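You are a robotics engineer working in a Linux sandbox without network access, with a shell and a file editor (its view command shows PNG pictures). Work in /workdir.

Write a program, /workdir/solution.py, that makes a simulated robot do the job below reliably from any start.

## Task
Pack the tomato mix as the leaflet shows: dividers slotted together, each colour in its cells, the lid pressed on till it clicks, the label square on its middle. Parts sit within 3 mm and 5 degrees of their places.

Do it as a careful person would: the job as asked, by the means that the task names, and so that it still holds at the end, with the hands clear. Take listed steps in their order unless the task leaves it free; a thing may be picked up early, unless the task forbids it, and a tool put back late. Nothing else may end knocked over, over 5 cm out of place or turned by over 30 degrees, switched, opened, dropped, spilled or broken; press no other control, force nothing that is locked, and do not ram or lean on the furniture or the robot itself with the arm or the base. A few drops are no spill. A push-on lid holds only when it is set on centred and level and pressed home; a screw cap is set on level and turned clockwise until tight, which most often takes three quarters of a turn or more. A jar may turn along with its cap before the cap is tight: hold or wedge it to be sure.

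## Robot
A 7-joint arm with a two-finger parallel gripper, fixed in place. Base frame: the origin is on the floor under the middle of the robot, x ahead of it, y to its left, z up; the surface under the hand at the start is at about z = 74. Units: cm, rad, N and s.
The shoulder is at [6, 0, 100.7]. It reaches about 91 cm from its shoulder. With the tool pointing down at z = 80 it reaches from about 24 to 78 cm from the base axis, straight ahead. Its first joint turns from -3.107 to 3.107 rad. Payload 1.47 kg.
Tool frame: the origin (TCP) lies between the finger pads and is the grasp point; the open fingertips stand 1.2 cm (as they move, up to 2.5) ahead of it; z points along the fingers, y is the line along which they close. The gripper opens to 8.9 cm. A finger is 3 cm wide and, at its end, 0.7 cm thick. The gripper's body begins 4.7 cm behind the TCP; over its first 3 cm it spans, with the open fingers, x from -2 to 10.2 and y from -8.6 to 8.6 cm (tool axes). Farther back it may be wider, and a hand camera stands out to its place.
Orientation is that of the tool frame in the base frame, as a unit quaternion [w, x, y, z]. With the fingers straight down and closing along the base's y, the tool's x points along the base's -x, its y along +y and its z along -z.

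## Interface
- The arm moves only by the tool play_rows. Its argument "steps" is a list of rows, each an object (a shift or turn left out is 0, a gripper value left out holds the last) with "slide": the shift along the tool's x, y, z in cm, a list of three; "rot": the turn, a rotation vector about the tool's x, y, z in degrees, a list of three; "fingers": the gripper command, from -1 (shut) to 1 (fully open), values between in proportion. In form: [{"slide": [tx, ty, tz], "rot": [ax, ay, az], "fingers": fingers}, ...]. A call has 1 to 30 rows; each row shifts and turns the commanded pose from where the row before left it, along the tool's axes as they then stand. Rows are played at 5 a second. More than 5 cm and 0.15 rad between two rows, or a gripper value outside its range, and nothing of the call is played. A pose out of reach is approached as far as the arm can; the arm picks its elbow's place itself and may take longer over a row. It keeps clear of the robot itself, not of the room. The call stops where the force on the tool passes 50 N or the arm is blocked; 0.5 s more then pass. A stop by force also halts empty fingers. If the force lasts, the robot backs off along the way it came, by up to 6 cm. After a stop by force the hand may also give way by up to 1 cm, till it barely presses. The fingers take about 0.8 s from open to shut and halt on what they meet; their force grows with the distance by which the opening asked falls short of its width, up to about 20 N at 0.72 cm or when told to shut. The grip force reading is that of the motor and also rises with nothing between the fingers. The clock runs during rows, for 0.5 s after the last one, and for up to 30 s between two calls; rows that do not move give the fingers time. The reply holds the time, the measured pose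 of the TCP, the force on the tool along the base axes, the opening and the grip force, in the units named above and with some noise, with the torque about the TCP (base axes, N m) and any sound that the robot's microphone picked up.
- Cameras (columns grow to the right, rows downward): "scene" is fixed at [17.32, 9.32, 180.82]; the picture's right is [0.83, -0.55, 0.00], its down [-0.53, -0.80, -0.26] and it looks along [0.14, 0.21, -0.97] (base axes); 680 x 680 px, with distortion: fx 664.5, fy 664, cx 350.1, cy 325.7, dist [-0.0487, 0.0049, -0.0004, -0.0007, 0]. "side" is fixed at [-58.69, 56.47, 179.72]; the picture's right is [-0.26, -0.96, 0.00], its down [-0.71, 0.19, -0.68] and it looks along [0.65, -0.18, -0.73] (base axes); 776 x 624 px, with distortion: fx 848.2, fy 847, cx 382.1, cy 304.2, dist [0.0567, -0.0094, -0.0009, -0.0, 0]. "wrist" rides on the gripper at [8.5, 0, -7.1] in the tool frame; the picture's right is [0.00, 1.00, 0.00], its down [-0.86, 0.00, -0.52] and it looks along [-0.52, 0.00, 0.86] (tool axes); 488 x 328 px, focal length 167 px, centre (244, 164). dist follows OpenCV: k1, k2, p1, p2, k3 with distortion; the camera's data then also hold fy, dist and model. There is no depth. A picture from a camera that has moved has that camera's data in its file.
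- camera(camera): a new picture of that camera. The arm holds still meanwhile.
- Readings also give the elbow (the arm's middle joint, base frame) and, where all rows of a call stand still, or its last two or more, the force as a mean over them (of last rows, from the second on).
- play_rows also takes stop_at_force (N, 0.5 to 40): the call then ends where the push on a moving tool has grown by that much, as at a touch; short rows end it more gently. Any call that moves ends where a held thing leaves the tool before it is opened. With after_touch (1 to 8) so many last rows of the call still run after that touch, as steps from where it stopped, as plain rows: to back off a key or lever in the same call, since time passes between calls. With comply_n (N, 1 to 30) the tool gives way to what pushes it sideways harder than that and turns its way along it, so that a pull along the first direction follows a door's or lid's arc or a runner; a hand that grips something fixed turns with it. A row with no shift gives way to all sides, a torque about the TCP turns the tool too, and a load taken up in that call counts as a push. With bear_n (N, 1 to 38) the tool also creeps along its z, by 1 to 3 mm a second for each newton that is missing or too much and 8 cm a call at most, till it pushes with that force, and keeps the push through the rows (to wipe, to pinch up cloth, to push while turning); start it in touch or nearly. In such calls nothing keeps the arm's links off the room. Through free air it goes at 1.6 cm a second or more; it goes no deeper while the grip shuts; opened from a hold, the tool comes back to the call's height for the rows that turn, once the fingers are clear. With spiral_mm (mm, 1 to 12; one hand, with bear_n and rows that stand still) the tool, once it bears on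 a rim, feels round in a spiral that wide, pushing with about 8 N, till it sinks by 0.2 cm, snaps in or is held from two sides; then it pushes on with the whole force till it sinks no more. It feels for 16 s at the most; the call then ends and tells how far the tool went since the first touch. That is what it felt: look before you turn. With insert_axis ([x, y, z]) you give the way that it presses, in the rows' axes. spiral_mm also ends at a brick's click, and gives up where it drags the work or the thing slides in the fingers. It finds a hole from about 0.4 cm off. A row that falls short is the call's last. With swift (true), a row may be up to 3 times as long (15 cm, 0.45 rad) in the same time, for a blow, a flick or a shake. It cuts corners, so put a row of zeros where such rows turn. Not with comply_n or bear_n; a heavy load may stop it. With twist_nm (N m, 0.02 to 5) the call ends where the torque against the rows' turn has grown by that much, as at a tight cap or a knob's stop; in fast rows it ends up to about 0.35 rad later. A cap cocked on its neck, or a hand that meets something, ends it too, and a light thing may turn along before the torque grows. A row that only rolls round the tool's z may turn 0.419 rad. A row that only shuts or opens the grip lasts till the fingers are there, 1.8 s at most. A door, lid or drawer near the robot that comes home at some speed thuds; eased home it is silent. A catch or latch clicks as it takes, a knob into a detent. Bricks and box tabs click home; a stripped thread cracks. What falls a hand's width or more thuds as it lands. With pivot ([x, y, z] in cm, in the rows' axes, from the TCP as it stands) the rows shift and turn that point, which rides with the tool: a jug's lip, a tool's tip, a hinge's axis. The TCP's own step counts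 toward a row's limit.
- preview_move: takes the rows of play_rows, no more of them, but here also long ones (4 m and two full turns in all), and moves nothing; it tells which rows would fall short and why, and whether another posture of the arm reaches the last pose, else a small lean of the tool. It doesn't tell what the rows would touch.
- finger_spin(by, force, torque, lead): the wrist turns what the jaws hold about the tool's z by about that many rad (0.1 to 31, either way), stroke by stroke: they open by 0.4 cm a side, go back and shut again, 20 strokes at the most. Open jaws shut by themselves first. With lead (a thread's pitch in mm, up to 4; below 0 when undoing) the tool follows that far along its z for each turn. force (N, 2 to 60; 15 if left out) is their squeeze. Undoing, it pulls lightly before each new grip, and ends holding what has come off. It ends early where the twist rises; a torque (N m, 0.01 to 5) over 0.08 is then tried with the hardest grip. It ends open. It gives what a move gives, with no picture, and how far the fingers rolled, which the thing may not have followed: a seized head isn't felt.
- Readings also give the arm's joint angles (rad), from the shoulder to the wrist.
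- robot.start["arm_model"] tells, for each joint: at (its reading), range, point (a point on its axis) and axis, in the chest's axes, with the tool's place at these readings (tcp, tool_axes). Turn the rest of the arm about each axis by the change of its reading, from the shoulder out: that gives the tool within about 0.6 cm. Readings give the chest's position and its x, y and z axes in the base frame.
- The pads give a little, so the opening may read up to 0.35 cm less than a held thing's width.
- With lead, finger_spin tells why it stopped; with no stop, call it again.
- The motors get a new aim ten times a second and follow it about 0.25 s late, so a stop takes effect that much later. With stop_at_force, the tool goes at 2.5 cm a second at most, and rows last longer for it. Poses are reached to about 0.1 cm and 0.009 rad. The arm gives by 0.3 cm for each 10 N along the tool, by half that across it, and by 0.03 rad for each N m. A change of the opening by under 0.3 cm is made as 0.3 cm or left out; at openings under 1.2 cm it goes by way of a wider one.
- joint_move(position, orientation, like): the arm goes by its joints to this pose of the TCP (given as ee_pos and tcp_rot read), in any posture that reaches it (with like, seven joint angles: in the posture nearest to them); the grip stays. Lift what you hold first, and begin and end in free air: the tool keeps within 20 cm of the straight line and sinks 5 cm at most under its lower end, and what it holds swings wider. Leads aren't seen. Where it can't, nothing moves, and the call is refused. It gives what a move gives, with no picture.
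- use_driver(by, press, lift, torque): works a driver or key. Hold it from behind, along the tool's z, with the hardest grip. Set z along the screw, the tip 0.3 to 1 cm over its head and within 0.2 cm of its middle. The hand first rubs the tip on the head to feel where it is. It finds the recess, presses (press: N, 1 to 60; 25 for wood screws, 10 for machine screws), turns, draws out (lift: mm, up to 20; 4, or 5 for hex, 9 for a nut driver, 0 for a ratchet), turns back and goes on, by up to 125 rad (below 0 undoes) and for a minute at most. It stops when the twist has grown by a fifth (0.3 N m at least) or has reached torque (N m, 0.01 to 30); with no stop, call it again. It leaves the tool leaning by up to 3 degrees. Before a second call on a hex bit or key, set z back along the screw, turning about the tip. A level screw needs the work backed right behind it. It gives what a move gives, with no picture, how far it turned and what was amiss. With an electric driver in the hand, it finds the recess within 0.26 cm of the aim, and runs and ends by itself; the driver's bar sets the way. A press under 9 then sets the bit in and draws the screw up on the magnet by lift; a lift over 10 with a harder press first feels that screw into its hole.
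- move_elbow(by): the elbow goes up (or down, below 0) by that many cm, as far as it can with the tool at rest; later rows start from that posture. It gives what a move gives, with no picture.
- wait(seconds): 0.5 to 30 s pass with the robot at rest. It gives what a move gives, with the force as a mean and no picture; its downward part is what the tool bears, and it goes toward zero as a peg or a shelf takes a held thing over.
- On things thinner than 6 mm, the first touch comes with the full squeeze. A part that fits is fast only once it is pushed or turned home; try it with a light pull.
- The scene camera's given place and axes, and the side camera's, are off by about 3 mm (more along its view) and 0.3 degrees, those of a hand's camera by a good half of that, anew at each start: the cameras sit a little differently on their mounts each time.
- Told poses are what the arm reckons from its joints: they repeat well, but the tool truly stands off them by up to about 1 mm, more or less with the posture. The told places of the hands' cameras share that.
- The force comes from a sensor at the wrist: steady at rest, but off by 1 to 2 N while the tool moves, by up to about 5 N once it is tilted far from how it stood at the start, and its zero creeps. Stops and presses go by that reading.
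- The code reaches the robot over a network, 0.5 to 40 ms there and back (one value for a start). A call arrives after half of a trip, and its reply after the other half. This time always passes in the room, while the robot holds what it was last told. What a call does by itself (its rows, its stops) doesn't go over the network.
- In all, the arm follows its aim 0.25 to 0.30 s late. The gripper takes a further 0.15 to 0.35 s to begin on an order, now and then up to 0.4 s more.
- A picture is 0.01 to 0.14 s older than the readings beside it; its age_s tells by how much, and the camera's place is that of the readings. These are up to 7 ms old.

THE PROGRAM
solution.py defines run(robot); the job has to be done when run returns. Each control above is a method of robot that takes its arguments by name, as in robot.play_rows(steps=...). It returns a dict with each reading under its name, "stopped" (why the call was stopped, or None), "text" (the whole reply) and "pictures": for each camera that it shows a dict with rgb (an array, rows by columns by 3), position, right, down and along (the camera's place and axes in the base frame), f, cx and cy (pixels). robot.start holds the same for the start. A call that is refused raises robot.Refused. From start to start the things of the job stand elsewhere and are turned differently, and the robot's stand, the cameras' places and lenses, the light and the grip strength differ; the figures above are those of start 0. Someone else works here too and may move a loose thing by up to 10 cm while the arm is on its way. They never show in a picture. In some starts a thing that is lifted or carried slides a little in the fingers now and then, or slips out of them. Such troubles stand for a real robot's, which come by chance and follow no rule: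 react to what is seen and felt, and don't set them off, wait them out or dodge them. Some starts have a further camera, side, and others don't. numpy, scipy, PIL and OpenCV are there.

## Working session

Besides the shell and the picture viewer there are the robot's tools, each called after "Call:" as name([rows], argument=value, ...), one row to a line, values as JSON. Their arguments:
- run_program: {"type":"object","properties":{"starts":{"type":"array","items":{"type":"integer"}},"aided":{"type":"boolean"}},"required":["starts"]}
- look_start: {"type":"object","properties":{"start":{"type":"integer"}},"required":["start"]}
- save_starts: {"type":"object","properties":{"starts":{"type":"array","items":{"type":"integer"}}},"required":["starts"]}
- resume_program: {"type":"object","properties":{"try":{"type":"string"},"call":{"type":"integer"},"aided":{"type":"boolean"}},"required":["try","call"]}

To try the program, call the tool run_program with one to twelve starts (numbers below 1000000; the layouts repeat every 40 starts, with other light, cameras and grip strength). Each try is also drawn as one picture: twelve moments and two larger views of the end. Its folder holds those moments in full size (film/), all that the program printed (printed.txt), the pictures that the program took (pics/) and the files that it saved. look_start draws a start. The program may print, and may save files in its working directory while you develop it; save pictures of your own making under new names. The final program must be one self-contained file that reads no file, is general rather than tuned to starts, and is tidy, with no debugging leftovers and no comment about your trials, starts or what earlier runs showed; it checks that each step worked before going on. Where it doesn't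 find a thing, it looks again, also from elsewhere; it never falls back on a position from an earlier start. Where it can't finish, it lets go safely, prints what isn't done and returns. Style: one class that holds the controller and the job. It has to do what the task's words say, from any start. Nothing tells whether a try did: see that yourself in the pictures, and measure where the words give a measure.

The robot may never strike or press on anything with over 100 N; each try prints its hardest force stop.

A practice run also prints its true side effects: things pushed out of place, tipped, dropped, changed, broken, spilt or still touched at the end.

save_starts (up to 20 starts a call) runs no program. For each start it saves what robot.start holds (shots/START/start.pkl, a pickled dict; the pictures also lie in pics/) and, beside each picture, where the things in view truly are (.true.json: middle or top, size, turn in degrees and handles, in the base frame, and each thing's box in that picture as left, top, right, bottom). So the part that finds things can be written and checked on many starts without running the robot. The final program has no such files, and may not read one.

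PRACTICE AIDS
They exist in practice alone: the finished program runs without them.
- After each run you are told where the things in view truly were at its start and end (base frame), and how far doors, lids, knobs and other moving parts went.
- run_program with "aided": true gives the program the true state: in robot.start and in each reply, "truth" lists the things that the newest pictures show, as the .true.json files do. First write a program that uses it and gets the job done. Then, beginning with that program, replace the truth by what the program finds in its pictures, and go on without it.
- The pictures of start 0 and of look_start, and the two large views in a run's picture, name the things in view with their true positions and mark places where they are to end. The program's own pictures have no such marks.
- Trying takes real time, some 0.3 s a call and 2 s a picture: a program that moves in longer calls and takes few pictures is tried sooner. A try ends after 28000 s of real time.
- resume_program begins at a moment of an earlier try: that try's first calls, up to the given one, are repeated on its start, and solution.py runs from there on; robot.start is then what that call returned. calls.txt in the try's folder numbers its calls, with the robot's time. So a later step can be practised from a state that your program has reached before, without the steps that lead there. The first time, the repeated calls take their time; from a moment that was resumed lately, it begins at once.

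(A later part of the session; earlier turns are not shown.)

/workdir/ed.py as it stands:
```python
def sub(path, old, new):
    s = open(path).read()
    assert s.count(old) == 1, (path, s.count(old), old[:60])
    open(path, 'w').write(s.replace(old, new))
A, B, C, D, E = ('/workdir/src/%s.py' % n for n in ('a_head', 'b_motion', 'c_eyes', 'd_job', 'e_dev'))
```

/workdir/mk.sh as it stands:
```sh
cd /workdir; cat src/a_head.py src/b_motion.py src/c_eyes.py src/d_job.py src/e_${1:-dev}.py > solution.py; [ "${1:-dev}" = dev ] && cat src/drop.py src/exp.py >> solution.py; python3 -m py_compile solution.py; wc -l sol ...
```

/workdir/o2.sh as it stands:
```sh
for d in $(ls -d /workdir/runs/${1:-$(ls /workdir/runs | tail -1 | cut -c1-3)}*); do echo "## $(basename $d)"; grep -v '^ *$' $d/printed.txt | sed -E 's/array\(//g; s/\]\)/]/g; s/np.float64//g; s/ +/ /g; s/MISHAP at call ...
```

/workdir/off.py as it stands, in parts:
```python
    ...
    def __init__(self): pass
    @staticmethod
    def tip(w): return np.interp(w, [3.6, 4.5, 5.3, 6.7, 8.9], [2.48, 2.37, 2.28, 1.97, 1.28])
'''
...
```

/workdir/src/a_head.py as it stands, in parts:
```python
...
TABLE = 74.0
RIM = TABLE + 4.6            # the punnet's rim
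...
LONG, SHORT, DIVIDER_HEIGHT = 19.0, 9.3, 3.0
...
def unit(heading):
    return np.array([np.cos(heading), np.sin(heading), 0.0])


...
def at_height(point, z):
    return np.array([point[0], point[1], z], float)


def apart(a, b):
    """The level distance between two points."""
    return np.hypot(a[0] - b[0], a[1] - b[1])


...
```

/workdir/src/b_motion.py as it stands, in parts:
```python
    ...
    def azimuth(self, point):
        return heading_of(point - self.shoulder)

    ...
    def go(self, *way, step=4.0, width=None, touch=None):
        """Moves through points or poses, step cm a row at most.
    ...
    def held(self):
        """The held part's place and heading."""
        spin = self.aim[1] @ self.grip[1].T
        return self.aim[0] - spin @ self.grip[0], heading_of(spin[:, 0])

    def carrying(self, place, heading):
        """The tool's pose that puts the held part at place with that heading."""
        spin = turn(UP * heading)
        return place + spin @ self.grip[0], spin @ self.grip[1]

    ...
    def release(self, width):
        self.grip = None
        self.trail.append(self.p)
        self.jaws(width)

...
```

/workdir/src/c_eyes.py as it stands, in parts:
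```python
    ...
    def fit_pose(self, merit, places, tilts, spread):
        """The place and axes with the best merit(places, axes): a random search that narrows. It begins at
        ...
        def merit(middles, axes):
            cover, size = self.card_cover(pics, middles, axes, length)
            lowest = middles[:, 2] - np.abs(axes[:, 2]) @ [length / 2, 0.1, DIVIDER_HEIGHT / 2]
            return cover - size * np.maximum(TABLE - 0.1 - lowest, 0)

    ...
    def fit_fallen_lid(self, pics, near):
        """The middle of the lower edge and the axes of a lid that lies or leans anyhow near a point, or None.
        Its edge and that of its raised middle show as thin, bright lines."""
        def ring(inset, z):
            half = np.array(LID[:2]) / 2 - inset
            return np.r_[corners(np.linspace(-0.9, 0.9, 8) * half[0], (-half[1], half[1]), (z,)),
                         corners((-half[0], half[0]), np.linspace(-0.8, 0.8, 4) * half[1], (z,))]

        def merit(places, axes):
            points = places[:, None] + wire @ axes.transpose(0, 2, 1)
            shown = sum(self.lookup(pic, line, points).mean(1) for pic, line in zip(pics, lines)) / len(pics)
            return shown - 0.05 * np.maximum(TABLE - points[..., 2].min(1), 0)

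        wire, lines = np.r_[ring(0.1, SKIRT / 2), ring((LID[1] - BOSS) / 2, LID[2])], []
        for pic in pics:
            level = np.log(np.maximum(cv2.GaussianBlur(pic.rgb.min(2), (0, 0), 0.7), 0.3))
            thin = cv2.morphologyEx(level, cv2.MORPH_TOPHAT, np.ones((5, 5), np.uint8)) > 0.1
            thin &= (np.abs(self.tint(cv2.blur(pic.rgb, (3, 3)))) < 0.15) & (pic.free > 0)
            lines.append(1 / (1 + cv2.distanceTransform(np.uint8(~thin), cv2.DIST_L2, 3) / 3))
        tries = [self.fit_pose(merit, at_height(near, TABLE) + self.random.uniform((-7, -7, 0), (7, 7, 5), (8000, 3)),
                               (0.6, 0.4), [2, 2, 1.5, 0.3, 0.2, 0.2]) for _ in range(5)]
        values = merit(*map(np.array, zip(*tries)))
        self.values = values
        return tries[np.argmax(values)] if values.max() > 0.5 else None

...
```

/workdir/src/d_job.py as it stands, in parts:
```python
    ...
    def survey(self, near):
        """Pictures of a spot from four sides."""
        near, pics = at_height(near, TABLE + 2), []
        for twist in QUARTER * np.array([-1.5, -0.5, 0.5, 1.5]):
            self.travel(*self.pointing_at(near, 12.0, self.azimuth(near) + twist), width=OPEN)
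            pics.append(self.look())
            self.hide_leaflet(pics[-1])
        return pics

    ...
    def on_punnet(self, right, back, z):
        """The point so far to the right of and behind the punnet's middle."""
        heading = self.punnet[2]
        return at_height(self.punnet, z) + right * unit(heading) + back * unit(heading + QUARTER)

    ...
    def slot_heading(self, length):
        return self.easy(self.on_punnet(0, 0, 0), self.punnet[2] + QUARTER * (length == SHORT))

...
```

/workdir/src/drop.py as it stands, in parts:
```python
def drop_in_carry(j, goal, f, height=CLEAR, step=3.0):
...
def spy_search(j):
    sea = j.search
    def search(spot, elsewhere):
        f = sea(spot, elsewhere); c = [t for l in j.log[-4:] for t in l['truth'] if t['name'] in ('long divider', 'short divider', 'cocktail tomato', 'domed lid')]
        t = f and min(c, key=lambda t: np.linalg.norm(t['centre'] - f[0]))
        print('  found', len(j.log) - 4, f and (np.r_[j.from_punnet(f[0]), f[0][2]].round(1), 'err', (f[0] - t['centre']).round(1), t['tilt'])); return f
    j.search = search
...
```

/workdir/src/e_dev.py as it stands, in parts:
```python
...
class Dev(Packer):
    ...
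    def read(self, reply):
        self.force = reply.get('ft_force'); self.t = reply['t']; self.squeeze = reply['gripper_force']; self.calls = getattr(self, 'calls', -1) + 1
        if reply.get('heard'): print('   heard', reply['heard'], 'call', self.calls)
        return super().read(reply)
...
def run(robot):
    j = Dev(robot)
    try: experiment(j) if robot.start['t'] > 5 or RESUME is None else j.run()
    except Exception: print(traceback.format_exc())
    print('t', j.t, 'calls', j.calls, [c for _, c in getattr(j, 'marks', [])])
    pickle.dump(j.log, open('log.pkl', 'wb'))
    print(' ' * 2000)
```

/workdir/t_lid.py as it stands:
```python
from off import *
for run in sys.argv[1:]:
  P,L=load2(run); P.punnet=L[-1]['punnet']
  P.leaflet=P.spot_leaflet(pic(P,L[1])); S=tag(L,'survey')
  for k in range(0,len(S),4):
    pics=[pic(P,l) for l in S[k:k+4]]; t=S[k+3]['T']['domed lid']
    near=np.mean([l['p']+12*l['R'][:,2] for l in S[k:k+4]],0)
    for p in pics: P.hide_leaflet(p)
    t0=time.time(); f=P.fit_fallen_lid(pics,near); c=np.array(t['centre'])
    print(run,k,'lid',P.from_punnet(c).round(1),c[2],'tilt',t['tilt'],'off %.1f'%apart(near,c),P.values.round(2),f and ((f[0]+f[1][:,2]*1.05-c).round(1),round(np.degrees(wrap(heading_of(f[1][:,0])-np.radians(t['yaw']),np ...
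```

Call:
resume_program(try="047_start32", call=259, aided=true)

```text
start 32: the program ran to its end; ended at 1005 s after 426 calls; force stops 0; side effects: mix lid is still touched; picture: runs/056_start32/film.png
truly, at the start (base frame, cm): long divider middle [65.0, 10.9, 76.1], turned -68.0 degrees; short divider middle [53.9, 6.4, 76.1], turned -68.0 degrees; short divider middle [57.6, 7.9, 76.1], turned -68.0 degrees; short divider middle [61.3, 9.4, 76.1], turned -68.0 degrees; cocktail tomato middle [36.7, 53.7, 76.0], turned -129.0 degrees; cocktail tomato middle [40.1, 68.5, 76.0], turned -82.0 degrees; cocktail tomato middle [27.2, 52.7, 76.0], turned -35.0 degrees; cocktail tomato middle [41.1, 59.0, 76.0], turned 12.0 degrees; cocktail tomato middle [45.4, 64.2, 76.0], turned 59.0 degrees; cocktail tomato middle [31.5, 58.0, 76.0], turned 106.0 degrees; cocktail tomato middle [35.8, 63.3, 76.0], turned 153.0 degrees; cocktail tomato middle [32.4, 48.4, 76.0], turned -160.0 degrees; tomato label middle [15.5, 66.9, 81.0], turned -54.0 degrees; domed lid middle [67.8, 25.1, 75.0], turned -44.0 degrees; divider rack middle [59.4, 8.6, 74.7], turned -68.0 degrees; cell punnet middle [44.5, 33.9, 76.6], turned -45.0 degrees
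truly, at the end (base frame, cm): long divider middle [44.4, 34.0, 76.5], turned -46.0 degrees; short divider middle [41.1, 37.5, 76.5], turned 44.0 degrees; short divider middle [44.5, 34.0, 76.5], turned 45.0 degrees; short divider middle [47.9, 30.6, 76.5], turned 44.0 degrees; cocktail tomato middle [37.8, 37.4, 76.6], turned -142.0 degrees; cocktail tomato middle [51.0, 30.4, 76.6], turned -95.0 degrees; cocktail tomato middle [44.4, 30.6, 76.6], turned -64.0 degrees; cocktail tomato middle [47.8, 27.2, 76.6], turned -1.0 degrees; cocktail tomato middle [41.1, 40.8, 76.6], turned 43.0 degrees; cocktail tomato middle [44.5, 37.3, 76.6], turned 79.0 degrees; cocktail tomato middle [47.9, 34.1, 76.6], turned 126.0 degrees; cocktail tomato middle [41.1, 34.0, 76.6], turned -172.0 degrees; tomato label middle [15.5, 66.9, 81.0], turned -54.0 degrees; domed lid middle [44.0, 33.2, 82.7], turned 48.0 degrees; cell punnet middle [44.5, 34.0, 76.6], turned -46.0 degrees; pulp tray middle [36.3, 58.5, 74.7], turned -39.0 degrees
 rest_lid touch 0.97   lid r 52 lean 0 w 6.8 True 20N o5.21   held corr 0.00 err [ 0.06 -0.09  0.04] tilt 0   MISHAP at call 647 log 68 [53.2 39.5 88.2] [ 0.6  0.6  0.1  1.5 -0.1  1.1  1.5]

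lid: DROP 2 10 0  found 68 (array([ 2.8,  8.6, 76.2]), 'err', array([-0.3, -0.5, -1.1]), 26)
   lid r 60 lean 36 w 7.6 False 7N o5.00   held corr 0.00 err [0.03 0.12 0.21] tilt 1   rest_lid touch 1.2   lid r 52 lean 0 w 6.8 True 20N o5.21   held corr 0.00 err [ 0.06 -0.09 -0.08] tilt 0t 1005.3 calls 685 []
```

```bash
cd /workdir && sh o2.sh; python3 t_lid.py $(ls runs | tail -1)
```

```text
## 056_start32
 lid r 67 lean 0 w 6.8 True 6N o4.64 held [ 0.29 -0.02 -0.01] tilt 0 @278 
lid: DROP 6 6 10 found 5 ([ 5.3 7.9 76.5] err [-0.4 -0.4 -1. ] 28)  lid r 60 lean 37 w 7.6 False 6N o5.04 held [-0.21 -0.01 0.09] tilt 1 rest_lid touch 1.2 lid r 52 lean 0 w 6.8 True 20N o5.21 held corr 0.00 err [ 0.1 -0.08 -0.02] tilt 0 @319 
lid: DROP 12 4 30 found 12 ([12.  4.5 77. ] err [-0.3 0.1 -1.3] 17)  lid r 58 lean 17 w 6.8 True 6N o4.68 held [ 0.21 -0.06 -0.05] tilt 2 rest_lid touch 1.06 lid r 51 lean 0 w 6.8 True 20N o5.21 held corr 0.00 err [ 0.02 -0.14 -0.03] tilt 0 @360 
lid: DROP 14 2 0 found 19 ([13.8 1.9 77.2] err [-0.2 -0.  -1.2] 12)  lid r 56 lean 12 w 6.8 True 6N o4.64 held [ 0.08 -0.04 -0.06] tilt 1 rest_lid touch 0.95 lid r 52 lean 0 w 6.8 True 20N o5.21 held corr 0.00 err [ 0.1 -0.12 -0.09] tilt 0 @401 
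lid: DROP 3 3 -20 found 26 ([ 2.8 3.1 77.9] err [-0.1 0.1 -1.5] 5)  lid r 55 lean 2 w 6.8 True 8N o4.77 held [ 0.08 -0.04 -0.03] tilt 3 rest_lid touch 1.18 lid r 51 lean 0 w 6.8 True 21N o5.21 held corr 0.00 err [ 0.06 -0.05 0.03] tilt 0 @442 
lid: DROP 2 7 70 found 33 ([ 2.3 7.  77.7] err [-0.2 -0.4 -1.1] 20)  lid r 59 lean 20 w 6.8 True 6N o4.64 held [ 0.19 -0.06 0.01] tilt 1 rest_lid touch 0.96 lid r 51 lean 0 w 6.8 True 20N o5.21 held corr 0.00 err [ 0.03 -0.06 -0.06] tilt 0 @483 
lid: DROP 10 8 -50 found 40 ([11.4 8.  76.2] err [-0.3 0.1 -1.1] 26)  lid r 61 lean 26 w 6.8 True 6N o4.68 held [-0.04 -0.06 0.05] tilt 1 rest_lid touch 1.14 lid r 51 lean 0 w 6.8 True 20N o5.21 held corr 0.00 err [ 0.04 -0.1 0.01] tilt 0 @524 
lid: DROP 18 6 20 found 47 ([17.4 6.4 76.1] err [-0.2 -0.  -1.2] 13)  lid r 61 lean 12 w 6.8 True 6N o4.64 held [ 0.08 -0.02 -0.14] tilt 1 rest_lid touch 0.77 lid r 52 lean 0 w 6.8 True 20N o5.21 held corr 0.00 err [ 0.14 -0.05 0.05] tilt 0 @565 
lid: DROP 0.6 0.6 4 found 54 ([ 0.6 0.6 78.4] err [-0.  -0.  -1.2] 5)  lid r 52 lean 4 w 6.8 True 20N o5.21 held [ 0.02 0.08 -0.17] tilt 1 rest_lid touch 0.93 lid r 52 lean 0 w 6.8 True 20N o5.21 held corr 0.00 err [ 0.12 -0.08 -0.05] tilt 0 @606 
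lid: DROP 24 2 0 found 61 ([23.8 1.7 74.7] err [-0.1 -0.2 -1.2] 7)  lid r 60 lean 6 w 6.8 True 6N o4.72 held [ 0.1 -0.02 -0.07] tilt 2 rest_lid touch 0.97 lid r 52 lean 0 w 6.8 True 20N o5.21 held corr 0.00 err [ 0.06 -0.09 0.04] tilt 0 @647 
lid: DROP 2 10 0 found 68 ([ 2.8 8.6 76.2] err [-0.3 -0.5 -1.1] 26)  lid r 60 lean 36 w 7.6 False 7N o5.00 held [0.03 0.12 0.21] tilt 1 rest_lid touch 1.2 lid r 52 lean 0 w 6.8 True 20N o5.21 held corr 0.00 err [ 0.06 -0.09 -0.08] tilt 0t 1005.3 calls 685 [] 

056_start32 0 lid [5.3 8.4] 77.5 tilt 28 off 2.6 [0.79 0.79 0.79 0.79 0.79] (array([ 0.1, -0.1, -0.1]), 0, 30) 2.4s
056_start32 4 lid [12.3  4.7] 78.3 tilt 17 off 0.7 [0.85 0.85 0.85 0.85 0.85] (array([-0. , -0.1, -0.3]), 0, 17) 2.8s
056_start32 8 lid [13.9  2.1] 78.4 tilt 12 off 0.0 [0.84 0.84 0.84 0.84 0.84] (array([ 0. , -0.1, -0.2]), -1, 12) 2.3s
056_start32 12 lid [2.9 3.1] 79.4 tilt 5 off 0.1 [0.86 0.86 0.86 0.86 0.86] (array([-0.1,  0.1, -0.4]), -1, 2) 2.5s
056_start32 16 lid [2.2 7.4] 78.8 tilt 20 off 0.4 [0.85 0.85 0.85 0.85 0.85] (array([ 0.1, -0.1, -0.1]), 0, 20) 2.1s
056_start32 20 lid [11.8  8.1] 77.3 tilt 26 off 1.9 [0.84 0.84 0.84 0.84 0.84] (array([ 0.1,  0. , -0.1]), 0, 26) 2.1s
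056_start32 24 lid [17.5  6.5] 77.3 tilt 13 off 0.7 [0.85 0.85 0.85 0.85 0.85] (array([ 0. , -0.1, -0.2]), 0, 12) 2.2s
056_start32 28 lid [0.5 0.7] 79.6 tilt 5 off 0.2 [0.86 0.86 0.86 0.86 0.86] (array([ 0. , -0. , -0.1]), 0, 4) 2.2s
056_start32 32 lid [23.7  1.8] 75.9 tilt 7 off 0.2 [0.79 0.79 0.79 0.79 0.79] (array([-0. , -0.1, -0.2]), 0, 6) 2.1s
056_start32 36 lid [2.6 9.1] 77.3 tilt 26 off 1.0 [0.83 0.83 0.83 0.83 0.83] (array([ 0.1, -0.2, -0.2]), 0, 28) 2.0s
```

```bash
cd /workdir && grep -h "o5.2" runs/04[0-7]*/printed.txt | sed -E 's/ +/ /g' | cut -c1-330 | head -5; python3 t_lid.py 053_start32 049_start32 2>&1 | cut -c1-120 | head -12
```

```text
 lid r 78 lean 30 w 6.8 False 6N o4.60 held corr 0.00 err [-0.04 -0.01 0.1 ] tilt 0 rest_lid touch 1.09 lid r 57 lean 0 w 6.8 True 27N o5.20 held corr 0.00 err [ 0.18 -0.06 0.01] tilt 0 held corr 0.00 err [ 0.19 -0.01 0.01] tilt 0 T78.45 T78.02 heard snap call 294
 lid r 81 lean 30 w 6.8 False 6N o4.60 held corr 0.00 err [0.02 0.05 0.03] tilt 0 rest_lid touch 1.03 lid r 52 lean 0 w 6.8 True 22N o5.21 held corr 0.00 err [-0.07 0.03 0.05] tilt 0 held corr 0.00 err [-0.07 0.02 0.02] tilt 0 T78.10 heard snap call 292
 lid r 85 lean 45 w 6.8 False 4N o4.68 held corr 0.00 err [-0.41 -0.01 0.06] tilt 0 rest_lid touch 1.75 lid r 57 lean 0 w 6.8 True 14N o5.21 held corr 0.00 err [-0.13 0. -0.01] tilt 0 held corr 0.00 err [-0.12 -0.07 -0.07] tilt 1 T78.03 heard snap call 289
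053_start32 0 lid [22.4 10.1] 75.0 tilt 0 off 31.4 [0.5 0.5 0.5 0.5 0.5] (array([-24. ,  12.6,   0.3]), -3, 3) 3.0s
053_start32 4 lid [22.4 10.1] 75.0 tilt 0 off 33.0 [0.48 0.48 0.48 0.48 0.48] None 3.2s
053_start32 8 lid [22.4 10.1] 75.0 tilt 0 off 29.2 [0.49 0.49 0.49 0.49 0.49] None 3.0s
053_start32 12 lid [22.4 10.1] 75.0 tilt 0 off 30.1 [0.5  0.52 0.52 0.52 0.52] (array([-27. ,   8.3,   2.7]), -1, 25) 3.
053_start32 16 lid [22.4 10.1] 75.0 tilt 0 off 28.9 [0.5 0.5 0.5 0.5 0.5] None 3.1s
053_start32 20 lid [22.4 10.1] 75.0 tilt 0 off 25.1 [0.48 0.49 0.5  0.49 0.5 ] None 3.0s
053_start32 24 lid [22.4 10.1] 75.0 tilt 0 off 24.3 [0.47 0.46 0.46 0.46 0.46] None 2.6s
049_start32 0 lid [22.5 10.2] 75.0 tilt 0 off 36.6 [0.51 0.51 0.51 0.51 0.51] (array([-25.3,  15.1,   3.4]), 0, 29) 2.6s
049_start32 4 lid [22.5 10.2] 75.0 tilt 0 off 30.3 [0.5 0.5 0.5 0.5 0.5] (array([-22.5,  13.1,   3.1]), -1, 34) 2.2s
049_start32 8 lid [22.5 10.2] 75.0 tilt 0 off 34.2 [0.43 0.44 0.44 0.44 0.44] None 2.7s
049_start32 12 lid [22.5 10.2] 75.0 tilt 0 off 34.3 [0.43 0.37 0.43 0.43 0.36] None 3.1s
049_start32 16 lid [22.5 10.2] 75.0 tilt 0 off 34.7 [0.44 0.44 0.44 0.44 0.44] None 3.2s
```

```bash
cd /workdir && python3 - <<'EOF'
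from ed import *
s=open(C).read()
a=s.index('        tries = [self.fit_pose(merit'); b=s.index('    @staticmethod\n    def label_print')
s=s[:a]+'''        places = at_height(near, TABLE) + self.random.uniform((-8, -8, 0), (8, 8, 5), (16000, 3))
        place, axes = self.fit_pose(merit, places, (0.6, 0.4), [2, 2, 1.5, 0.3, 0.2, 0.2])
        return (place, axes) if merit(place[None], axes[None]) > 0.65 else None

'''+s[b:]
open(C,'w').write(s)
sub(D,'''        near, pics = at_height(near, TABLE + 2), []
''','''        near = at_height(near, TABLE + 2) - unit(self.azimuth(near)) * max(0, apart(near, self.shoulder) - 68)
        pics = []
''')
sub(D,'"""Pictures of a spot from four sides."""','"""Pictures from four sides of a spot, or of the nearest that is within easy reach."""')
sub('t_lid.py',"P.values.round(2),","")
EOF
python3 t_lid.py 056_start32 | cut -c1-130
cat >> src/drop.py <<'EOF'
def drop_all(j, seed):
    """A whole job in which each divider and the lid is dropped once."""
    import random; rnd = random.Random(seed); spy_search(j); done = set(); ins = j.insert_divider; lift = j.lift_lid
    def insert(length, right):
        if (length, right) not in done:
            done.add((length, right))
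            drop_in_carry(j, j.carrying(j.on_punnet(right, 0, RIM + DIVIDER_HEIGHT + 1.5), j.slot_heading(length)), rnd.uniform(.05, 1))
        ins(length, right)
    def lift_lid(*a):
        sq = lift(*a)
        if 'lid' not in done:
            done.add('lid'); place, h = j.held(); f = rnd.choice([0, rnd.uniform(0, 1)])
            j.go(j.carrying(at_height(place + (j.on_punnet(0, 0, 0) - place) * f, RIM + 2.2 if f else place[2]), h), step=3.0); j.release(7.5)
            raise RuntimeError('DROP %.2f' % f)
        return sq
    j.insert_divider = insert; j.lift_lid = lift_lid; j.run()
EOF
cat > src/exp.py <<'EOF'
RESUME = None
def experiment(j):
    drop_all(j, int(j.centre[0] * 1000))
EOF
sed -i 's/(div\[0-9\]|/(long divider|short divider [123]|/' o2.sh; sh mk.sh
```

```text
056_start32 0 lid [5.3 8.4] 77.5 tilt 28 off 2.6 (array([ 0. , -0.1, -0.1]), 0, 30) 0.8s
056_start32 4 lid [12.3  4.7] 78.3 tilt 17 off 0.7 (array([-0. , -0.1, -0.3]), 0, 17) 0.7s
056_start32 8 lid [13.9  2.1] 78.4 tilt 12 off 0.0 (array([ 0. , -0.1, -0.2]), -1, 12) 0.7s
056_start32 12 lid [2.9 3.1] 79.4 tilt 5 off 0.1 (array([-0.1,  0.1, -0.4]), -1, 2) 0.8s
056_start32 16 lid [2.2 7.4] 78.8 tilt 20 off 0.4 (array([ 0.1, -0.1, -0.1]), 0, 20) 0.6s
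056_start32 20 lid [11.8  8.1] 77.3 tilt 26 off 1.9 (array([ 0.1,  0. , -0.1]), -1, 27) 0.6s
056_start32 24 lid [17.5  6.5] 77.3 tilt 13 off 0.7 (array([ 0. , -0.1, -0.2]), 0, 12) 0.7s
056_start32 28 lid [0.5 0.7] 79.6 tilt 5 off 0.2 (array([ 0. , -0. , -0.1]), 0, 4) 0.7s
056_start32 32 lid [23.7  1.8] 75.9 tilt 7 off 0.2 (array([ 0. , -0.1, -0.2]), 0, 6) 0.6s
056_start32 36 lid [2.6 9.1] 77.3 tilt 26 off 1.0 (array([ 0.1, -0.2, -0.2]), 0, 28) 0.6s
1751 solution.py
```

Call:
run_program(starts=[28,31,26,13,7,20], aided=true)

```text
start 28: the program ran to its end; ended at 660 s after 420 calls; force stops 0; side effects: none; picture: runs/057_start28/film.png
truly, at the start (base frame, cm): long divider middle [58.6, 8.2, 76.1], turned -42.0 degrees; short divider middle [50.6, -0.7, 76.1], turned -42.0 degrees; short divider middle [53.3, 2.2, 76.1], turned -42.0 degrees; short divider middle [55.9, 5.2, 76.1], turned -42.0 degrees; cocktail tomato middle [20.8, 42.3, 76.0], turned -128.0 degrees; cocktail tomato middle [23.8, 57.2, 76.0], turned -81.0 degrees; cocktail tomato middle [11.2, 41.2, 76.0], turned -34.0 degrees; cocktail tomato middle [25.0, 47.7, 76.0], turned 13.0 degrees; cocktail tomato middle [29.2, 53.0, 76.0], turned 60.0 degrees; cocktail tomato middle [15.4, 46.5, 76.0], turned 107.0 degrees; cocktail tomato middle [19.6, 51.9, 76.0], turned 154.0 degrees; cocktail tomato middle [16.6, 37.0, 76.0], turned -159.0 degrees; tomato label middle [8.0, 62.7, 81.0], turned -70.0 degrees; domed lid middle [82.1, 20.8, 75.0], turned -119.0 degrees; pulp tray middle [20.2, 47.1, 74.7], turned -38.0 degrees; narrow label dispenser middle [13.3, 64.6, 77.6], turned -70.0 degrees
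truly, at the end (base frame, cm): long divider middle [41.0, 30.5, 76.5], turned -45.0 degrees; short divider middle [50.1, -1.2, 76.1], turned -42.0 degrees; short divider middle [52.9, 1.8, 76.1], turned -42.0 degrees; short divider middle [34.8, 24.0, 74.4], turned -45.0 degrees; cocktail tomato middle [20.8, 42.3, 76.0], turned -128.0 degrees; cocktail tomato middle [23.8, 57.2, 76.0], turned -81.0 degrees; cocktail tomato middle [11.2, 41.2, 76.0], turned -34.0 degrees; cocktail tomato middle [25.0, 47.7, 76.0], turned 13.0 degrees; cocktail tomato middle [29.2, 53.0, 76.0], turned 60.0 degrees; cocktail tomato middle [15.4, 46.5, 76.0], turned 107.0 degrees; cocktail tomato middle [19.6, 51.9, 76.0], turned 154.0 degrees; cocktail tomato middle [16.6, 37.0, 76.0], turned -159.0 degrees; tomato label middle [8.0, 62.7, 81.0], turned -70.0 degrees; domed lid middle [82.1, 20.8, 75.0], turned -119.0 degrees; cell punnet middle [41.1, 30.5, 76.6], turned -45.0 degrees; pulp tray middle [20.2, 47.1, 74.7], turned -38.0 degrees
 0.1, -9. , 74.5]), 'err', array([-0. , -0. ,  0.1]), 78)
   drag_clear touch 1.04short divider 1: the fingers find no room round it
   MISHAP at call 416 log 53 [33.4 22.7 82. ] [ 0.6 -0.1  0.1  2.6  0.   0.6  1.5]
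Not done: short divider 1, short divider 2, short divider 3, red tomato in row 1, yellow tomato in row 1, green tomato in row 1, orange tomato in row 1, green tomato in row 2, orange tomato in row 2, red tomato in row 2, yellow tomato in row 2, lid, label
t 660.2 calls 420 [0, 107]

start 31: the program ran to its end; ended at 1085 s after 718 calls; force stops 0; side effects: none; picture: runs/057_start31/film.png
truly, at the start (base frame, cm): long divider middle [26.5, -60.2, 76.1], turned -132.0 degrees; short divider middle [17.6, -52.2, 76.1], turned -132.0 degrees; short divider middle [20.6, -54.9, 76.1], turned -132.0 degrees; short divider middle [23.5, -57.6, 76.1], turned -132.0 degrees; cocktail tomato middle [58.3, -24.6, 76.0], turned 140.0 degrees; cocktail tomato middle [73.1, -28.0, 76.0], turned -173.0 degrees; cocktail tomato middle [57.4, -15.0, 76.0], turned -126.0 degrees; cocktail tomato middle [63.6, -28.9, 76.0], turned -79.0 degrees; cocktail tomato middle [68.8, -33.2, 76.0], turned -32.0 degrees; cocktail tomato middle [62.7, -19.3, 76.0], turned 15.0 degrees; cocktail tomato middle [67.9, -23.7, 76.0], turned 62.0 degrees; cocktail tomato middle [53.1, -20.3, 76.0], turned 109.0 degrees; tomato label middle [86.2, -20.1, 81.0], turned -163.0 degrees; domed lid middle [32.8, -80.2, 75.0], turned -62.0 degrees; pulp tray middle [63.1, -24.1, 74.7], turned -130.0 degrees; cell punnet middle [48.1, -44.5, 76.6], turned -135.0 degrees
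truly, at the end (base frame, cm): long divider middle [48.3, -44.5, 76.5], turned -135.0 degrees; short divider middle [51.7, -41.1, 76.5], turned -45.0 degrees; short divider middle [48.2, -44.6, 76.5], turned -45.0 degrees; short divider middle [44.8, -48.0, 76.5], turned -45.0 degrees; cocktail tomato middle [51.7, -37.8, 76.6], turned 123.0 degrees; cocktail tomato middle [44.6, -51.2, 76.6], turned 171.0 degrees; cocktail tomato middle [54.8, -41.1, 76.6], turned -151.0 degrees; cocktail tomato middle [41.3, -47.8, 76.6], turned -96.0 degrees; cocktail tomato middle [44.7, -44.6, 76.6], turned -44.0 degrees; cocktail tomato middle [51.5, -44.6, 76.6], turned -7.0 degrees; cocktail tomato middle [48.2, -47.9, 76.6], turned 37.0 degrees; cocktail tomato middle [48.2, -41.2, 76.6], turned 89.0 degrees; tomato label middle [48.1, -44.6, 80.0], turned -132.0 degrees; domed lid middle [48.2, -44.6, 79.0], turned -135.0 degrees; cell punnet middle [48.2, -44.6, 76.6], turned -135.0 degrees; pulp tray middle [63.1, -24.1, 74.7], turned -130.0 degrees
1 lean 0 w 6.8 True 27N o5.21   held corr 0.00 err [0.   0.11 0.02] tilt 0   held corr 0.00 err [-0.07 -0.01  0.04] tilt 1 T78.05   heard snap call 658

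   label skew 10 pitch 15 [ 0.1  1.  -0.   1.1 -1.5  1.1  0.5] [-0.03  0.02  0.1 ] bent [0.04 0.13] true [0.06 0.49] punnet [0.01 0.12] true [0.06 0.07] seen [0.04 0.29]  => label (0.07 -0.07 z80.0 y3 t0) lid (0.00 0.00 z79.0 y0 t0)
The tomato mix is packed.
t 1085.3 calls 718 [0, 88, 191, 259, 320, 343, 361, 379, 397, 415, 433, 451, 469, 660]

start 26: the program ran to its end; ended at 868 s after 570 calls; force stops 0; side effects: none; picture: runs/057_start26/film.png
truly, at the start (base frame, cm): long divider middle [75.7, 21.5, 76.1], turned -65.0 degrees; short divider middle [64.8, 16.4, 76.1], turned -65.0 degrees; short divider middle [68.4, 18.1, 76.1], turned -65.0 degrees; short divider middle [72.0, 19.8, 76.1], turned -65.0 degrees; cocktail tomato middle [31.2, 53.6, 76.0], turned -136.0 degrees; cocktail tomato middle [36.3, 67.9, 76.0], turned -89.0 degrees; cocktail tomato middle [21.6, 53.8, 76.0], turned -42.0 degrees; cocktail tomato middle [36.1, 58.3, 76.0], turned 5.0 degrees; cocktail tomato middle [41.0, 63.0, 76.0], turned 52.0 degrees; cocktail tomato middle [26.5, 58.5, 76.0], turned 99.0 degrees; cocktail tomato middle [31.4, 63.2, 76.0], turned 146.0 degrees; cocktail tomato middle [26.3, 48.9, 76.0], turned -167.0 degrees; tomato label middle [7.3, 63.3, 81.0], turned -73.0 degrees; domed lid middle [61.6, 45.5, 75.0], turned 133.0 degrees; narrow label dispenser middle [12.7, 65.0, 77.6], turned -73.0 degrees; pulp tray middle [31.3, 58.4, 74.7], turned -46.0 degrees
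truly, at the end (base frame, cm): long divider middle [44.7, 41.0, 76.5], turned 135.0 degrees; short divider middle [41.3, 44.5, 76.5], turned 45.0 degrees; short divider middle [48.2, 37.6, 76.5], turned 45.0 degrees; short divider middle [44.8, 41.1, 76.5], turned 45.0 degrees; cocktail tomato middle [37.8, 44.5, 76.6], turned -158.0 degrees; cocktail tomato middle [51.4, 37.6, 76.6], turned -108.0 degrees; cocktail tomato middle [41.3, 47.8, 76.6], turned -67.0 degrees; cocktail tomato middle [48.1, 34.4, 76.6], turned -15.0 degrees; cocktail tomato middle [44.5, 37.6, 76.6], turned 45.0 degrees; cocktail tomato middle [44.6, 44.4, 76.6], turned 76.0 degrees; cocktail tomato middle [47.9, 41.1, 76.6], turned 114.0 degrees; cocktail tomato middle [41.2, 41.1, 76.6], turned 170.0 degrees; tomato label middle [44.7, 41.2, 80.0], turned -45.0 degrees; domed lid middle [44.7, 41.1, 79.0], turned -45.0 degrees; cell punnet middle [44.7, 41.1, 76.6], turned -45.0 degrees; pulp tray middle [31.3, 58.4, 74.7], turned -46.0 degrees
1 lean 0 w 6.8 True 6N o4.61   held corr 0.00 err [-0.2   0.04 -0.04] tilt 0   held corr 0.00 err [-0.05 -0.02  0.05] tilt 0 T77.96   heard snap call 515

   label skew 0 pitch 20 [ 1.5  0.9  0.8  1.5 -1.6  1.9  0.7] [-0.12 -0.19  0.1 ] bent [0.06 0.04] true [0.13 0.47] punnet [0.08 0.01] true [0.13 0.04] seen [0.01 0.17]  => label (-0.07 0.07 z80.0 y0 t0) lid (0.00 0.00 z79.0 y0 t0)
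The tomato mix is packed.
t 868.4 calls 570 [0, 78, 140, 254, 315, 338, 356, 374, 392, 410, 428, 446, 464, 517]

start 13: the program ran to its end; ended at 643 s after 425 calls; force stops 0; side effects: none; picture: runs/057_start13/film.png
truly, at the start (base frame, cm): long divider middle [43.3, -24.5, 76.1], turned -109.0 degrees; short divider middle [32.0, -20.6, 76.1], turned -109.0 degrees; short divider middle [35.8, -21.9, 76.1], turned -109.0 degrees; short divider middle [39.6, -23.2, 76.1], turned -109.0 degrees; cocktail tomato middle [45.3, 22.3, 76.0], turned 178.0 degrees; cocktail tomato middle [59.1, 28.5, 76.0], turned -135.0 degrees; cocktail tomato middle [38.8, 29.3, 76.0], turned -88.0 degrees; cocktail tomato middle [52.1, 22.0, 76.0], turned -41.0 degrees; cocktail tomato middle [58.9, 21.7, 76.0], turned 6.0 degrees; cocktail tomato middle [45.6, 29.0, 76.0], turned 53.0 degrees; cocktail tomato middle [52.4, 28.8, 76.0], turned 100.0 degrees; cocktail tomato middle [38.5, 22.5, 76.0], turned 147.0 degrees; tomato label middle [51.0, 42.2, 81.0], turned -62.0 degrees; domed lid middle [60.5, -12.0, 75.0], turned 71.0 degrees; cell punnet middle [45.5, 2.5, 76.6], turned -90.0 degrees; pulp tray middle [48.8, 25.5, 74.7], turned -92.0 degrees
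truly, at the end (base frame, cm): long divider middle [45.6, 2.6, 76.5], turned 90.0 degrees; short divider middle [37.0, 2.7, 74.5], turned 92.0 degrees; short divider middle [35.8, -21.9, 76.1], turned -109.0 degrees; short divider middle [39.6, -23.2, 76.1], turned -109.0 degrees; cocktail tomato middle [45.3, 22.3, 76.0], turned 178.0 degrees; cocktail tomato middle [59.1, 28.5, 76.0], turned -135.0 degrees; cocktail tomato middle [38.8, 29.3, 76.0], turned -88.0 degrees; cocktail tomato middle [52.1, 22.0, 76.0], turned -41.0 degrees; cocktail tomato middle [58.9, 21.7, 76.0], turned 6.0 degrees; cocktail tomato middle [45.6, 29.0, 76.0], turned 53.0 degrees; cocktail tomato middle [52.4, 28.8, 76.0], turned 100.0 degrees; cocktail tomato middle [38.5, 22.5, 76.0], turned 147.0 degrees; tomato label middle [51.0, 42.2, 81.0], turned -62.0 degrees; domed lid middle [60.5, -12.0, 75.0], turned 71.0 degrees; cell punnet middle [45.6, 2.6, 76.6], turned -90.0 degrees; pulp tray middle [48.8, 25.5, 74.7], turned -92.0 degrees
-0.2, -8.7, 74.6]), 'err', array([-0. ,  0. ,  0.1]), 77)
   drag_clear touch 1.11short divider 1: the fingers find no room round it
   MISHAP at call 421 log 46 [35.1  2.7 82.2] [ 0.4 -0.4 -0.4  2.9 -0.2  0.6 -1.4]
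Not done: short divider 1, short divider 2, short divider 3, red tomato in row 1, yellow tomato in row 1, green tomato in row 1, orange tomato in row 1, green tomato in row 2, orange tomato in row 2, red tomato in row 2, yellow tomato in row 2, lid, label
t 643.0 calls 425 [0, 101]

start 7: the program ran to its end; ended at 701 s after 442 calls; force stops 0; side effects: none; picture: runs/057_start7/film.png
truly, at the start (base frame, cm): long divider middle [57.8, -25.3, 76.1], turned -96.0 degrees; short divider middle [45.9, -24.1, 76.1], turned -96.0 degrees; short divider middle [49.8, -24.5, 76.1], turned -96.0 degrees; short divider middle [53.8, -24.9, 76.1], turned -96.0 degrees; cocktail tomato middle [51.0, 26.4, 76.0], turned -179.0 degrees; cocktail tomato middle [64.5, 33.4, 76.0], turned -132.0 degrees; cocktail tomato middle [44.1, 33.1, 76.0], turned -85.0 degrees; cocktail tomato middle [57.8, 26.5, 76.0], turned -38.0 degrees; cocktail tomato middle [64.6, 26.6, 76.0], turned 9.0 degrees; cocktail tomato middle [50.9, 33.2, 76.0], turned 56.0 degrees; cocktail tomato middle [57.7, 33.3, 76.0], turned 103.0 degrees; cocktail tomato middle [44.2, 26.3, 76.0], turned 150.0 degrees; tomato label middle [47.0, 52.0, 81.0], turned -118.0 degrees; domed lid middle [80.5, -17.4, 75.0], turned 91.0 degrees; cell punnet middle [55.5, 7.5, 76.6], turned -90.0 degrees; divider rack middle [51.8, -24.7, 74.7], turned -96.0 degrees
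truly, at the end (base frame, cm): long divider middle [55.6, 7.5, 76.5], turned 90.0 degrees; short divider middle [43.1, -19.4, 74.1], turned -96.0 degrees; short divider middle [51.0, -24.6, 76.1], turned -96.0 degrees; short divider middle [55.0, -25.0, 76.1], turned -96.0 degrees; cocktail tomato middle [51.0, 26.4, 76.0], turned -179.0 degrees; cocktail tomato middle [64.5, 33.4, 76.0], turned -132.0 degrees; cocktail tomato middle [44.1, 33.1, 76.0], turned -85.0 degrees; cocktail tomato middle [57.8, 26.5, 76.0], turned -38.0 degrees; cocktail tomato middle [64.6, 26.6, 76.0], turned 9.0 degrees; cocktail tomato middle [50.9, 33.2, 76.0], turned 56.0 degrees; cocktail tomato middle [57.7, 33.3, 76.0], turned 103.0 degrees; cocktail tomato middle [44.2, 26.3, 76.0], turned 150.0 degrees; tomato label middle [47.0, 52.0, 81.0], turned -118.0 degrees; domed lid middle [80.5, -17.4, 75.0], turned 91.0 degrees; cell punnet middle [55.7, 7.5, 76.6], turned -90.0 degrees; pulp tray middle [54.3, 29.9, 74.7], turned -89.0 degrees
, -12.4,  74.4]), 'err', array([-0. ,  0. ,  0.3]), 90)
   drag_clear touch 0.79short divider 1: the fingers find no room round it
   MISHAP at call 438 log 50 [ 41.4 -19.3  81.7] [-0.1  0.  -0.4  2.5  0.   0.6  1.1]
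Not done: short divider 1, short divider 2, short divider 3, red tomato in row 1, yellow tomato in row 1, green tomato in row 1, orange tomato in row 1, green tomato in row 2, orange tomato in row 2, red tomato in row 2, yellow tomato in row 2, lid, label
t 701.1 calls 442 [0, 76]

start 20: the program ran to its end; ended at 804 s after 525 calls; force stops 0; side effects: none; picture: runs/057_start20/film.png
truly, at the start (base frame, cm): long divider middle [54.3, 20.1, 76.1], turned -56.0 degrees; short divider middle [44.4, 13.4, 76.1], turned -56.0 degrees; short divider middle [47.7, 15.6, 76.1], turned -56.0 degrees; short divider middle [51.0, 17.9, 76.1], turned -56.0 degrees; cocktail tomato middle [17.9, 55.2, 76.0], turned -143.0 degrees; cocktail tomato middle [24.7, 68.8, 76.0], turned -96.0 degrees; cocktail tomato middle [8.4, 56.6, 76.0], turned -49.0 degrees; cocktail tomato middle [23.3, 59.3, 76.0], turned -2.0 degrees; cocktail tomato middle [28.8, 63.4, 76.0], turned 45.0 degrees; cocktail tomato middle [13.8, 60.7, 76.0], turned 92.0 degrees; cocktail tomato middle [19.3, 64.7, 76.0], turned 139.0 degrees; cocktail tomato middle [12.4, 51.1, 76.0], turned -174.0 degrees; tomato label middle [6.4, 71.0, 81.0], turned -53.0 degrees; domed lid middle [79.2, 35.2, 75.0], turned 39.0 degrees; cell punnet middle [37.5, 41.0, 76.6], turned -45.0 degrees; divider rack middle [49.4, 16.7, 74.7], turned -56.0 degrees
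truly, at the end (base frame, cm): long divider middle [37.7, 41.0, 76.5], turned 135.0 degrees; short divider middle [37.7, 41.0, 76.5], turned 45.0 degrees; short divider middle [41.1, 37.6, 76.5], turned 45.0 degrees; short divider middle [34.2, 44.5, 76.5], turned 45.0 degrees; cocktail tomato middle [30.9, 44.3, 76.6], turned -170.0 degrees; cocktail tomato middle [44.4, 37.5, 76.6], turned -134.0 degrees; cocktail tomato middle [34.3, 47.7, 76.6], turned -95.0 degrees; cocktail tomato middle [41.0, 34.2, 76.6], turned -24.0 degrees; cocktail tomato middle [37.6, 37.5, 76.6], turned 17.0 degrees; cocktail tomato middle [37.7, 44.3, 76.6], turned 51.0 degrees; cocktail tomato middle [41.0, 41.0, 76.6], turned 107.0 degrees; cocktail tomato middle [34.4, 41.0, 76.6], turned 154.0 degrees; tomato label middle [37.6, 41.0, 80.0], turned -45.0 degrees; domed lid middle [37.7, 41.0, 79.0], turned 135.0 degrees; cell punnet middle [37.7, 41.0, 76.6], turned -45.0 degrees; divider rack middle [49.3, 16.7, 74.7], turned -56.0 degrees
 20 w 6.8 True 5N o4.60   held corr 0.00 err [-0.12  0.02  0.15] tilt 0   held corr 0.00 err [-0.01  0.05  0.05] tilt 0 T78.07   heard snap call 470

   label skew 0 pitch 20 [ 1.4  0.8  0.8  1.7 -1.9  1.5  0.7] [-0.02 -0.08  0.1 ] bent [0.04 0.1 ] true [0.01 0.58] punnet [-0.01  0.04] true [-0.06  0.08] seen [0.01 0.13]  => label (-0.07 -0.07 z80.0 y0 t0) lid (0.00 0.00 z79.0 y0 t0)
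The tomato mix is packed.
t 804.0 calls 525 [0, 76, 137, 209, 270, 293, 311, 329, 347, 365, 383, 401, 419, 472]
```

```bash
cd /workdir && for d in runs/$(ls runs | tail -1 | cut -c1-3)*; do echo "## $d"; grep -v '^ *$' $d/printed.txt | grep -oE "(long divider|short divider [123]|[a-z]+ tomato in row [12]|lid|label|letting go): .*|found .*|MISHAP at call [0-9]+ log [0-9]+|Not done.{20}|packed|Traceback.*|Error.*|=> label.*" | sed -E 's/array\(//g; s/\]\)/]/g; s/ +/ /g; s/MISHAP at call ([0-9]+) log.*/@\1/; s/, / /g; s/err.*\] /t/' | tr -d "'" | tr '\n' ' ' | sed -E 's/(long divider|short divider [123]|lid): DROP/\n&/g'; echo; done
```

```text
## runs/057_start13

long divider: DROP 0.31 at [18. -1.] @28 found 8 ([17.1 -0.1 75.5] t107) 
short divider 1: DROP 0.21 at [ 16. -10.] @115 found 17 ([ 17.5 -10.7 77.1] t0) short divider 1: it slipped out of the fingers @146 found 22 ([-0.2 -8.6 74.6] t77) short divider 1: the fingers find no room round it @201 found 27 ([-0.1 -8.7 74.6] t77) short divider 1: the fingers find no room round it @256 found 32 ([-0.1 -8.6 74.6] t77) short divider 1: the fingers find no room round it @311 found 37 ([-0.1 -8.6 74.6] t77) short divider 1: the fingers find no room round it @366 found 42 ([-0.2 -8.7 74.6] t77) short divider 1: the fingers find no room round it @421 Not done: short divider 1 s 
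## runs/057_start20

long divider: DROP 0.73 at [ 6. -1.] @28 found 8 ([ 7.7 -0.9 80.2] t0) 
short divider 1: DROP 0.14 at [22. -6.] @90 found 17 ([24.1 -6.6 77.3] t0) 
short divider 2: DROP 0.45 at [12. -7.] @151 found 26 ([12.4 -7.2 75. ] t90) short divider 3: it slipped out of the fingers @223 found 35 ([21.8 -9.1 77.2] t0) 
lid: DROP 0.00 @431 found 68 ([33.  24.8 73.8] t0) => label (-0.07 -0.07 z80.0 y0 t0) lid (0.00 0.00 z79.0 y0 t0) packed 
## runs/057_start26

long divider: DROP 0.15 at [30. 7.] @28 found 8 ([32.1 7.  77.3] t0) 
short divider 1: DROP 0.08 at [29. -3.] @92 found 17 ([31.4 -2.6 76.4] t0) 
short divider 2: DROP 0.97 at [-0. 0.] @149 found 27 ([ 1.3 -0.  78.2] t90) short divider 2: the fingers find no room round it @207 found 32 ([ 1.8 -0.2 78.3] t0) 
short divider 3: DROP 0.91 at [ 5. -0.] @268 found 41 ([ 6.7 -0.  78.4] t18) 
lid: DROP 0.00 @476 found 74 ([ 8.7 14.2 73.8] t0) => label (-0.07 0.07 z80.0 y0 t0) lid (0.00 0.00 z79.0 y0 t0) packed 
## runs/057_start28
long divider: it slipped out of the fingers @27 found 8 ([28.2 -3.5 76.4] t8) 
long divider: DROP 0.53 at [11. -1.] @60 found 15 ([14.7 -1.9 78.7] t19) 
short divider 1: DROP 0.56 at [ 6. -2.] @121 found 24 ([ 7.  -2.2 78.9] t90) short divider 1: it slipped out of the fingers @147 found 29 ([-2.  -3.1 78.6] t88) short divider 1: the fingers missed it @189 found 34 ([ 0.  -9.1 74.4] t78) short divider 1: the fingers find no room round it @245 found 39 ([-0.  -9.1 74.5] t78) short divider 1: the fingers find no room round it @301 found 44 ([ 0.  -9.  74.5] t78) short divider 1: the fingers find no room round it @359 found 49 ([ 0.1 -9.  74.5] t78) short divider 1: the fingers find no room round it @416 Not done: short divider 1 s 
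## runs/057_start31

long divider: DROP 0.54 at [ 9. -1.] @28 found 12 ([12.8 -1.8 79.3] t23) 
short divider 1: DROP 0.10 at [ 24. -15.] @102 found 33 None 
short divider 2: DROP 0.75 at [ 5. -2.] @200 found 43 ([ 6.1 -2.3 78.5] t93) 
short divider 3: DROP 0.96 at [ 5. -0.] @273 found 52 ([ 5.5 -0.5 79.8] t7) 
lid: DROP 0.00 @481 found 93 None lid: the fingers missed it @536 found 107 None lid: it is not seen on the punnet @601 found 119 ([ 0.2 6.3 78. ] t24) => label (0.07 -0.07 z80.0 y3 t0) lid (0.00 0.00 z79.0 y0 t0) packed 
## runs/057_start7

long divider: DROP 0.19 at [26. 2.] @28 found 8 ([27.5 1.8 77. ] t0) 
short divider 1: DROP 0.20 at [23. -7.] @90 found 21 ([ 26.6 -10.2 75.7] t90) short divider 1: the fingers find no room round it @163 found 26 ([ 26.7 -12.1 74.5] t90) short divider 1: the fingers find no room round it @218 found 31 ([ 26.8 -12.1 74.4] t90) short divider 1: the fingers find no room round it @273 found 36 ([ 26.8 -12.2 74.4] t90) short divider 1: the fingers find no room round it @328 found 41 ([ 26.8 -12.4 74.5] t90) short divider 1: the fingers find no room round it @383 found 46 ([ 26.8 -12.4 74.4] t90) short divider 1: the fingers find no room round it @438 Not done: short divider 1 s 
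```

```bash
cd /workdir && grep -v '^ *$' runs/057_start13/printed.txt | sed -n 4,9p | sed -E 's/ +/ /g' | cut -c1-260; sed -n 132,147p runs/057_start13/calls.txt | cut -c1-150;  grep -v '^ *$' runs/057_start28/printed.txt | sed -n 9,15p | sed -E 's/ +/ /g' | cut -c1-260; grep -v '^ *$' runs/057_start31/printed.txt | sed -E 's/ +/ /g' | grep -A12 "lid: DROP" | cut -c1-330
```

```text
 turn_up_divider touch 0.5 stand_divider touch 1.82 held corr -0.08 err [-0.01 -0.01 0.34] tilt 0 T78.37 T77.96 => (0.00 0.00 z76.5 y0 t0)
short divider 1: DROP 0.21 at [ 16. -10.]
 MISHAP at call 115 log 16 [ 35.6 -13. 86. ] [-0.4 -0.3 0. 2.7 0. 0.8 1. ]
 found 17 (array([ 17.5, -10.7, 77.1]), 'err', array([0.1, 0. , 0.1]), 0)
 stand_divider touch 1.06short divider 1: it slipped out of the fingers
 MISHAP at call 146 log 21 [35.6 2.6 83.5] [ 0.4 -0.4 -0.4 2.8 -0.2 0.7 -1.3]
132 212.7 s play_rows
133 213.7 s wait
134 213.7 s camera
135 220.7 s play_rows
136 221.4 s play_rows
137 225.8 s play_rows
138 226.9 s play_rows
139 228.7 s play_rows
140 234.9 s play_rows
141 238.3 s play_rows
142 239.3 s play_rows
143 240.4 s play_rows
144 241.2 s play_rows
145 242.4 s play_rows
146 243.9 s play_rows
147 244.7 s play_rows
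 MISHAP at call 121 log 23 [43.7 24.3 85.9] [ 0.5 0.1 0. 2.3 -0. 0.8 0.3]
 found 24 (array([ 7. , -2.2, 78.9]), 'err', array([-0.1, -0. , 0.2]), 90)
short divider 1: it slipped out of the fingers
 MISHAP at call 147 log 28 [36.1 30.2 85.9] [ 0.6 0. 0.2 2.4 -0. 0.8 -0.3]
 found 29 (array([-2. , -3.1, 78.6]), 'err', array([-0.1, 0.1, 0.1]), 88)
 turn_up_divider touch 0.66 stand_divider touch 1.48short divider 1: the fingers missed it
 MISHAP at call 189 log 33 [34.1 23.4 78.5] [ 0.6 0. 0.1 2.6 -0. 0.5 1.5]
 lid r 85 lean 38 w 6.8 False 9N o4.53 held corr 0.05 err [ 0.02 -0.1 0.2 ] tilt 0lid: DROP 0.00
 MISHAP at call 481 log 85 [ 32.1 -78.5 80.5] [-1.3 1.2 0.1 1. 0.1 0.3 -0.3]
 found 93 None
 lid r 84 lean 30 w 6.8 Falselid: the fingers missed it
 MISHAP at call 536 log 99 [ 32.2 -78.6 77.5] [-1.2 1.3 -0.2 0.6 0.4 0.6 -0.4]
 found 107 None
 lid r 84 lean 30 w 6.8 False 4N o4.56 held corr 0.00 err [-5.76 0.03 0.04] tilt 0 rest_lid touch 1.07lid: it is not seen on the punnet
 MISHAP at call 601 log 115 [ 48. -44. 91.6] [-0.6 0.5 -0.3 1.5 0.2 1.1 -0.1]
 found 119 (array([ 0.2, 6.3, 78. ]), 'err', array([-0.4, 0.4, -1.1]), 24)
 lid r 67 lean 4 w 6.8 True 10N o4.56 held corr 0.00 err [-0.06 0.07 0.07] tilt 1 rest_lid touch 1.01 lid r 61 lean 0 w 6.8 True 27N o5.21 held corr 0.00 err [0. 0.11 0.02] tilt 0 held corr 0.00 err [-0.07 -0.01 0.04] tilt 1 T78.05 heard snap call 658
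 label skew 10 pitch 15 [ 0.1 1. -0. 1.1 -1.5 1.1 0.5] [-0.03 0.02 0.1 ] bent [0.04 0.13] true [0.06 0.49] punnet [0.01 0.12] true [0.06 0.07] seen [0.04 0.29] => label (0.07 -0.07 z80.0 y3 t0) lid (0.00 0.00 z79.0 y0 t0)
The tomato mix is packed.
t 1085.3 calls 718 [0, 88, 191, 259, 320, 343, 361, 379, 397, 415, 433, 451, 469, 660]
```

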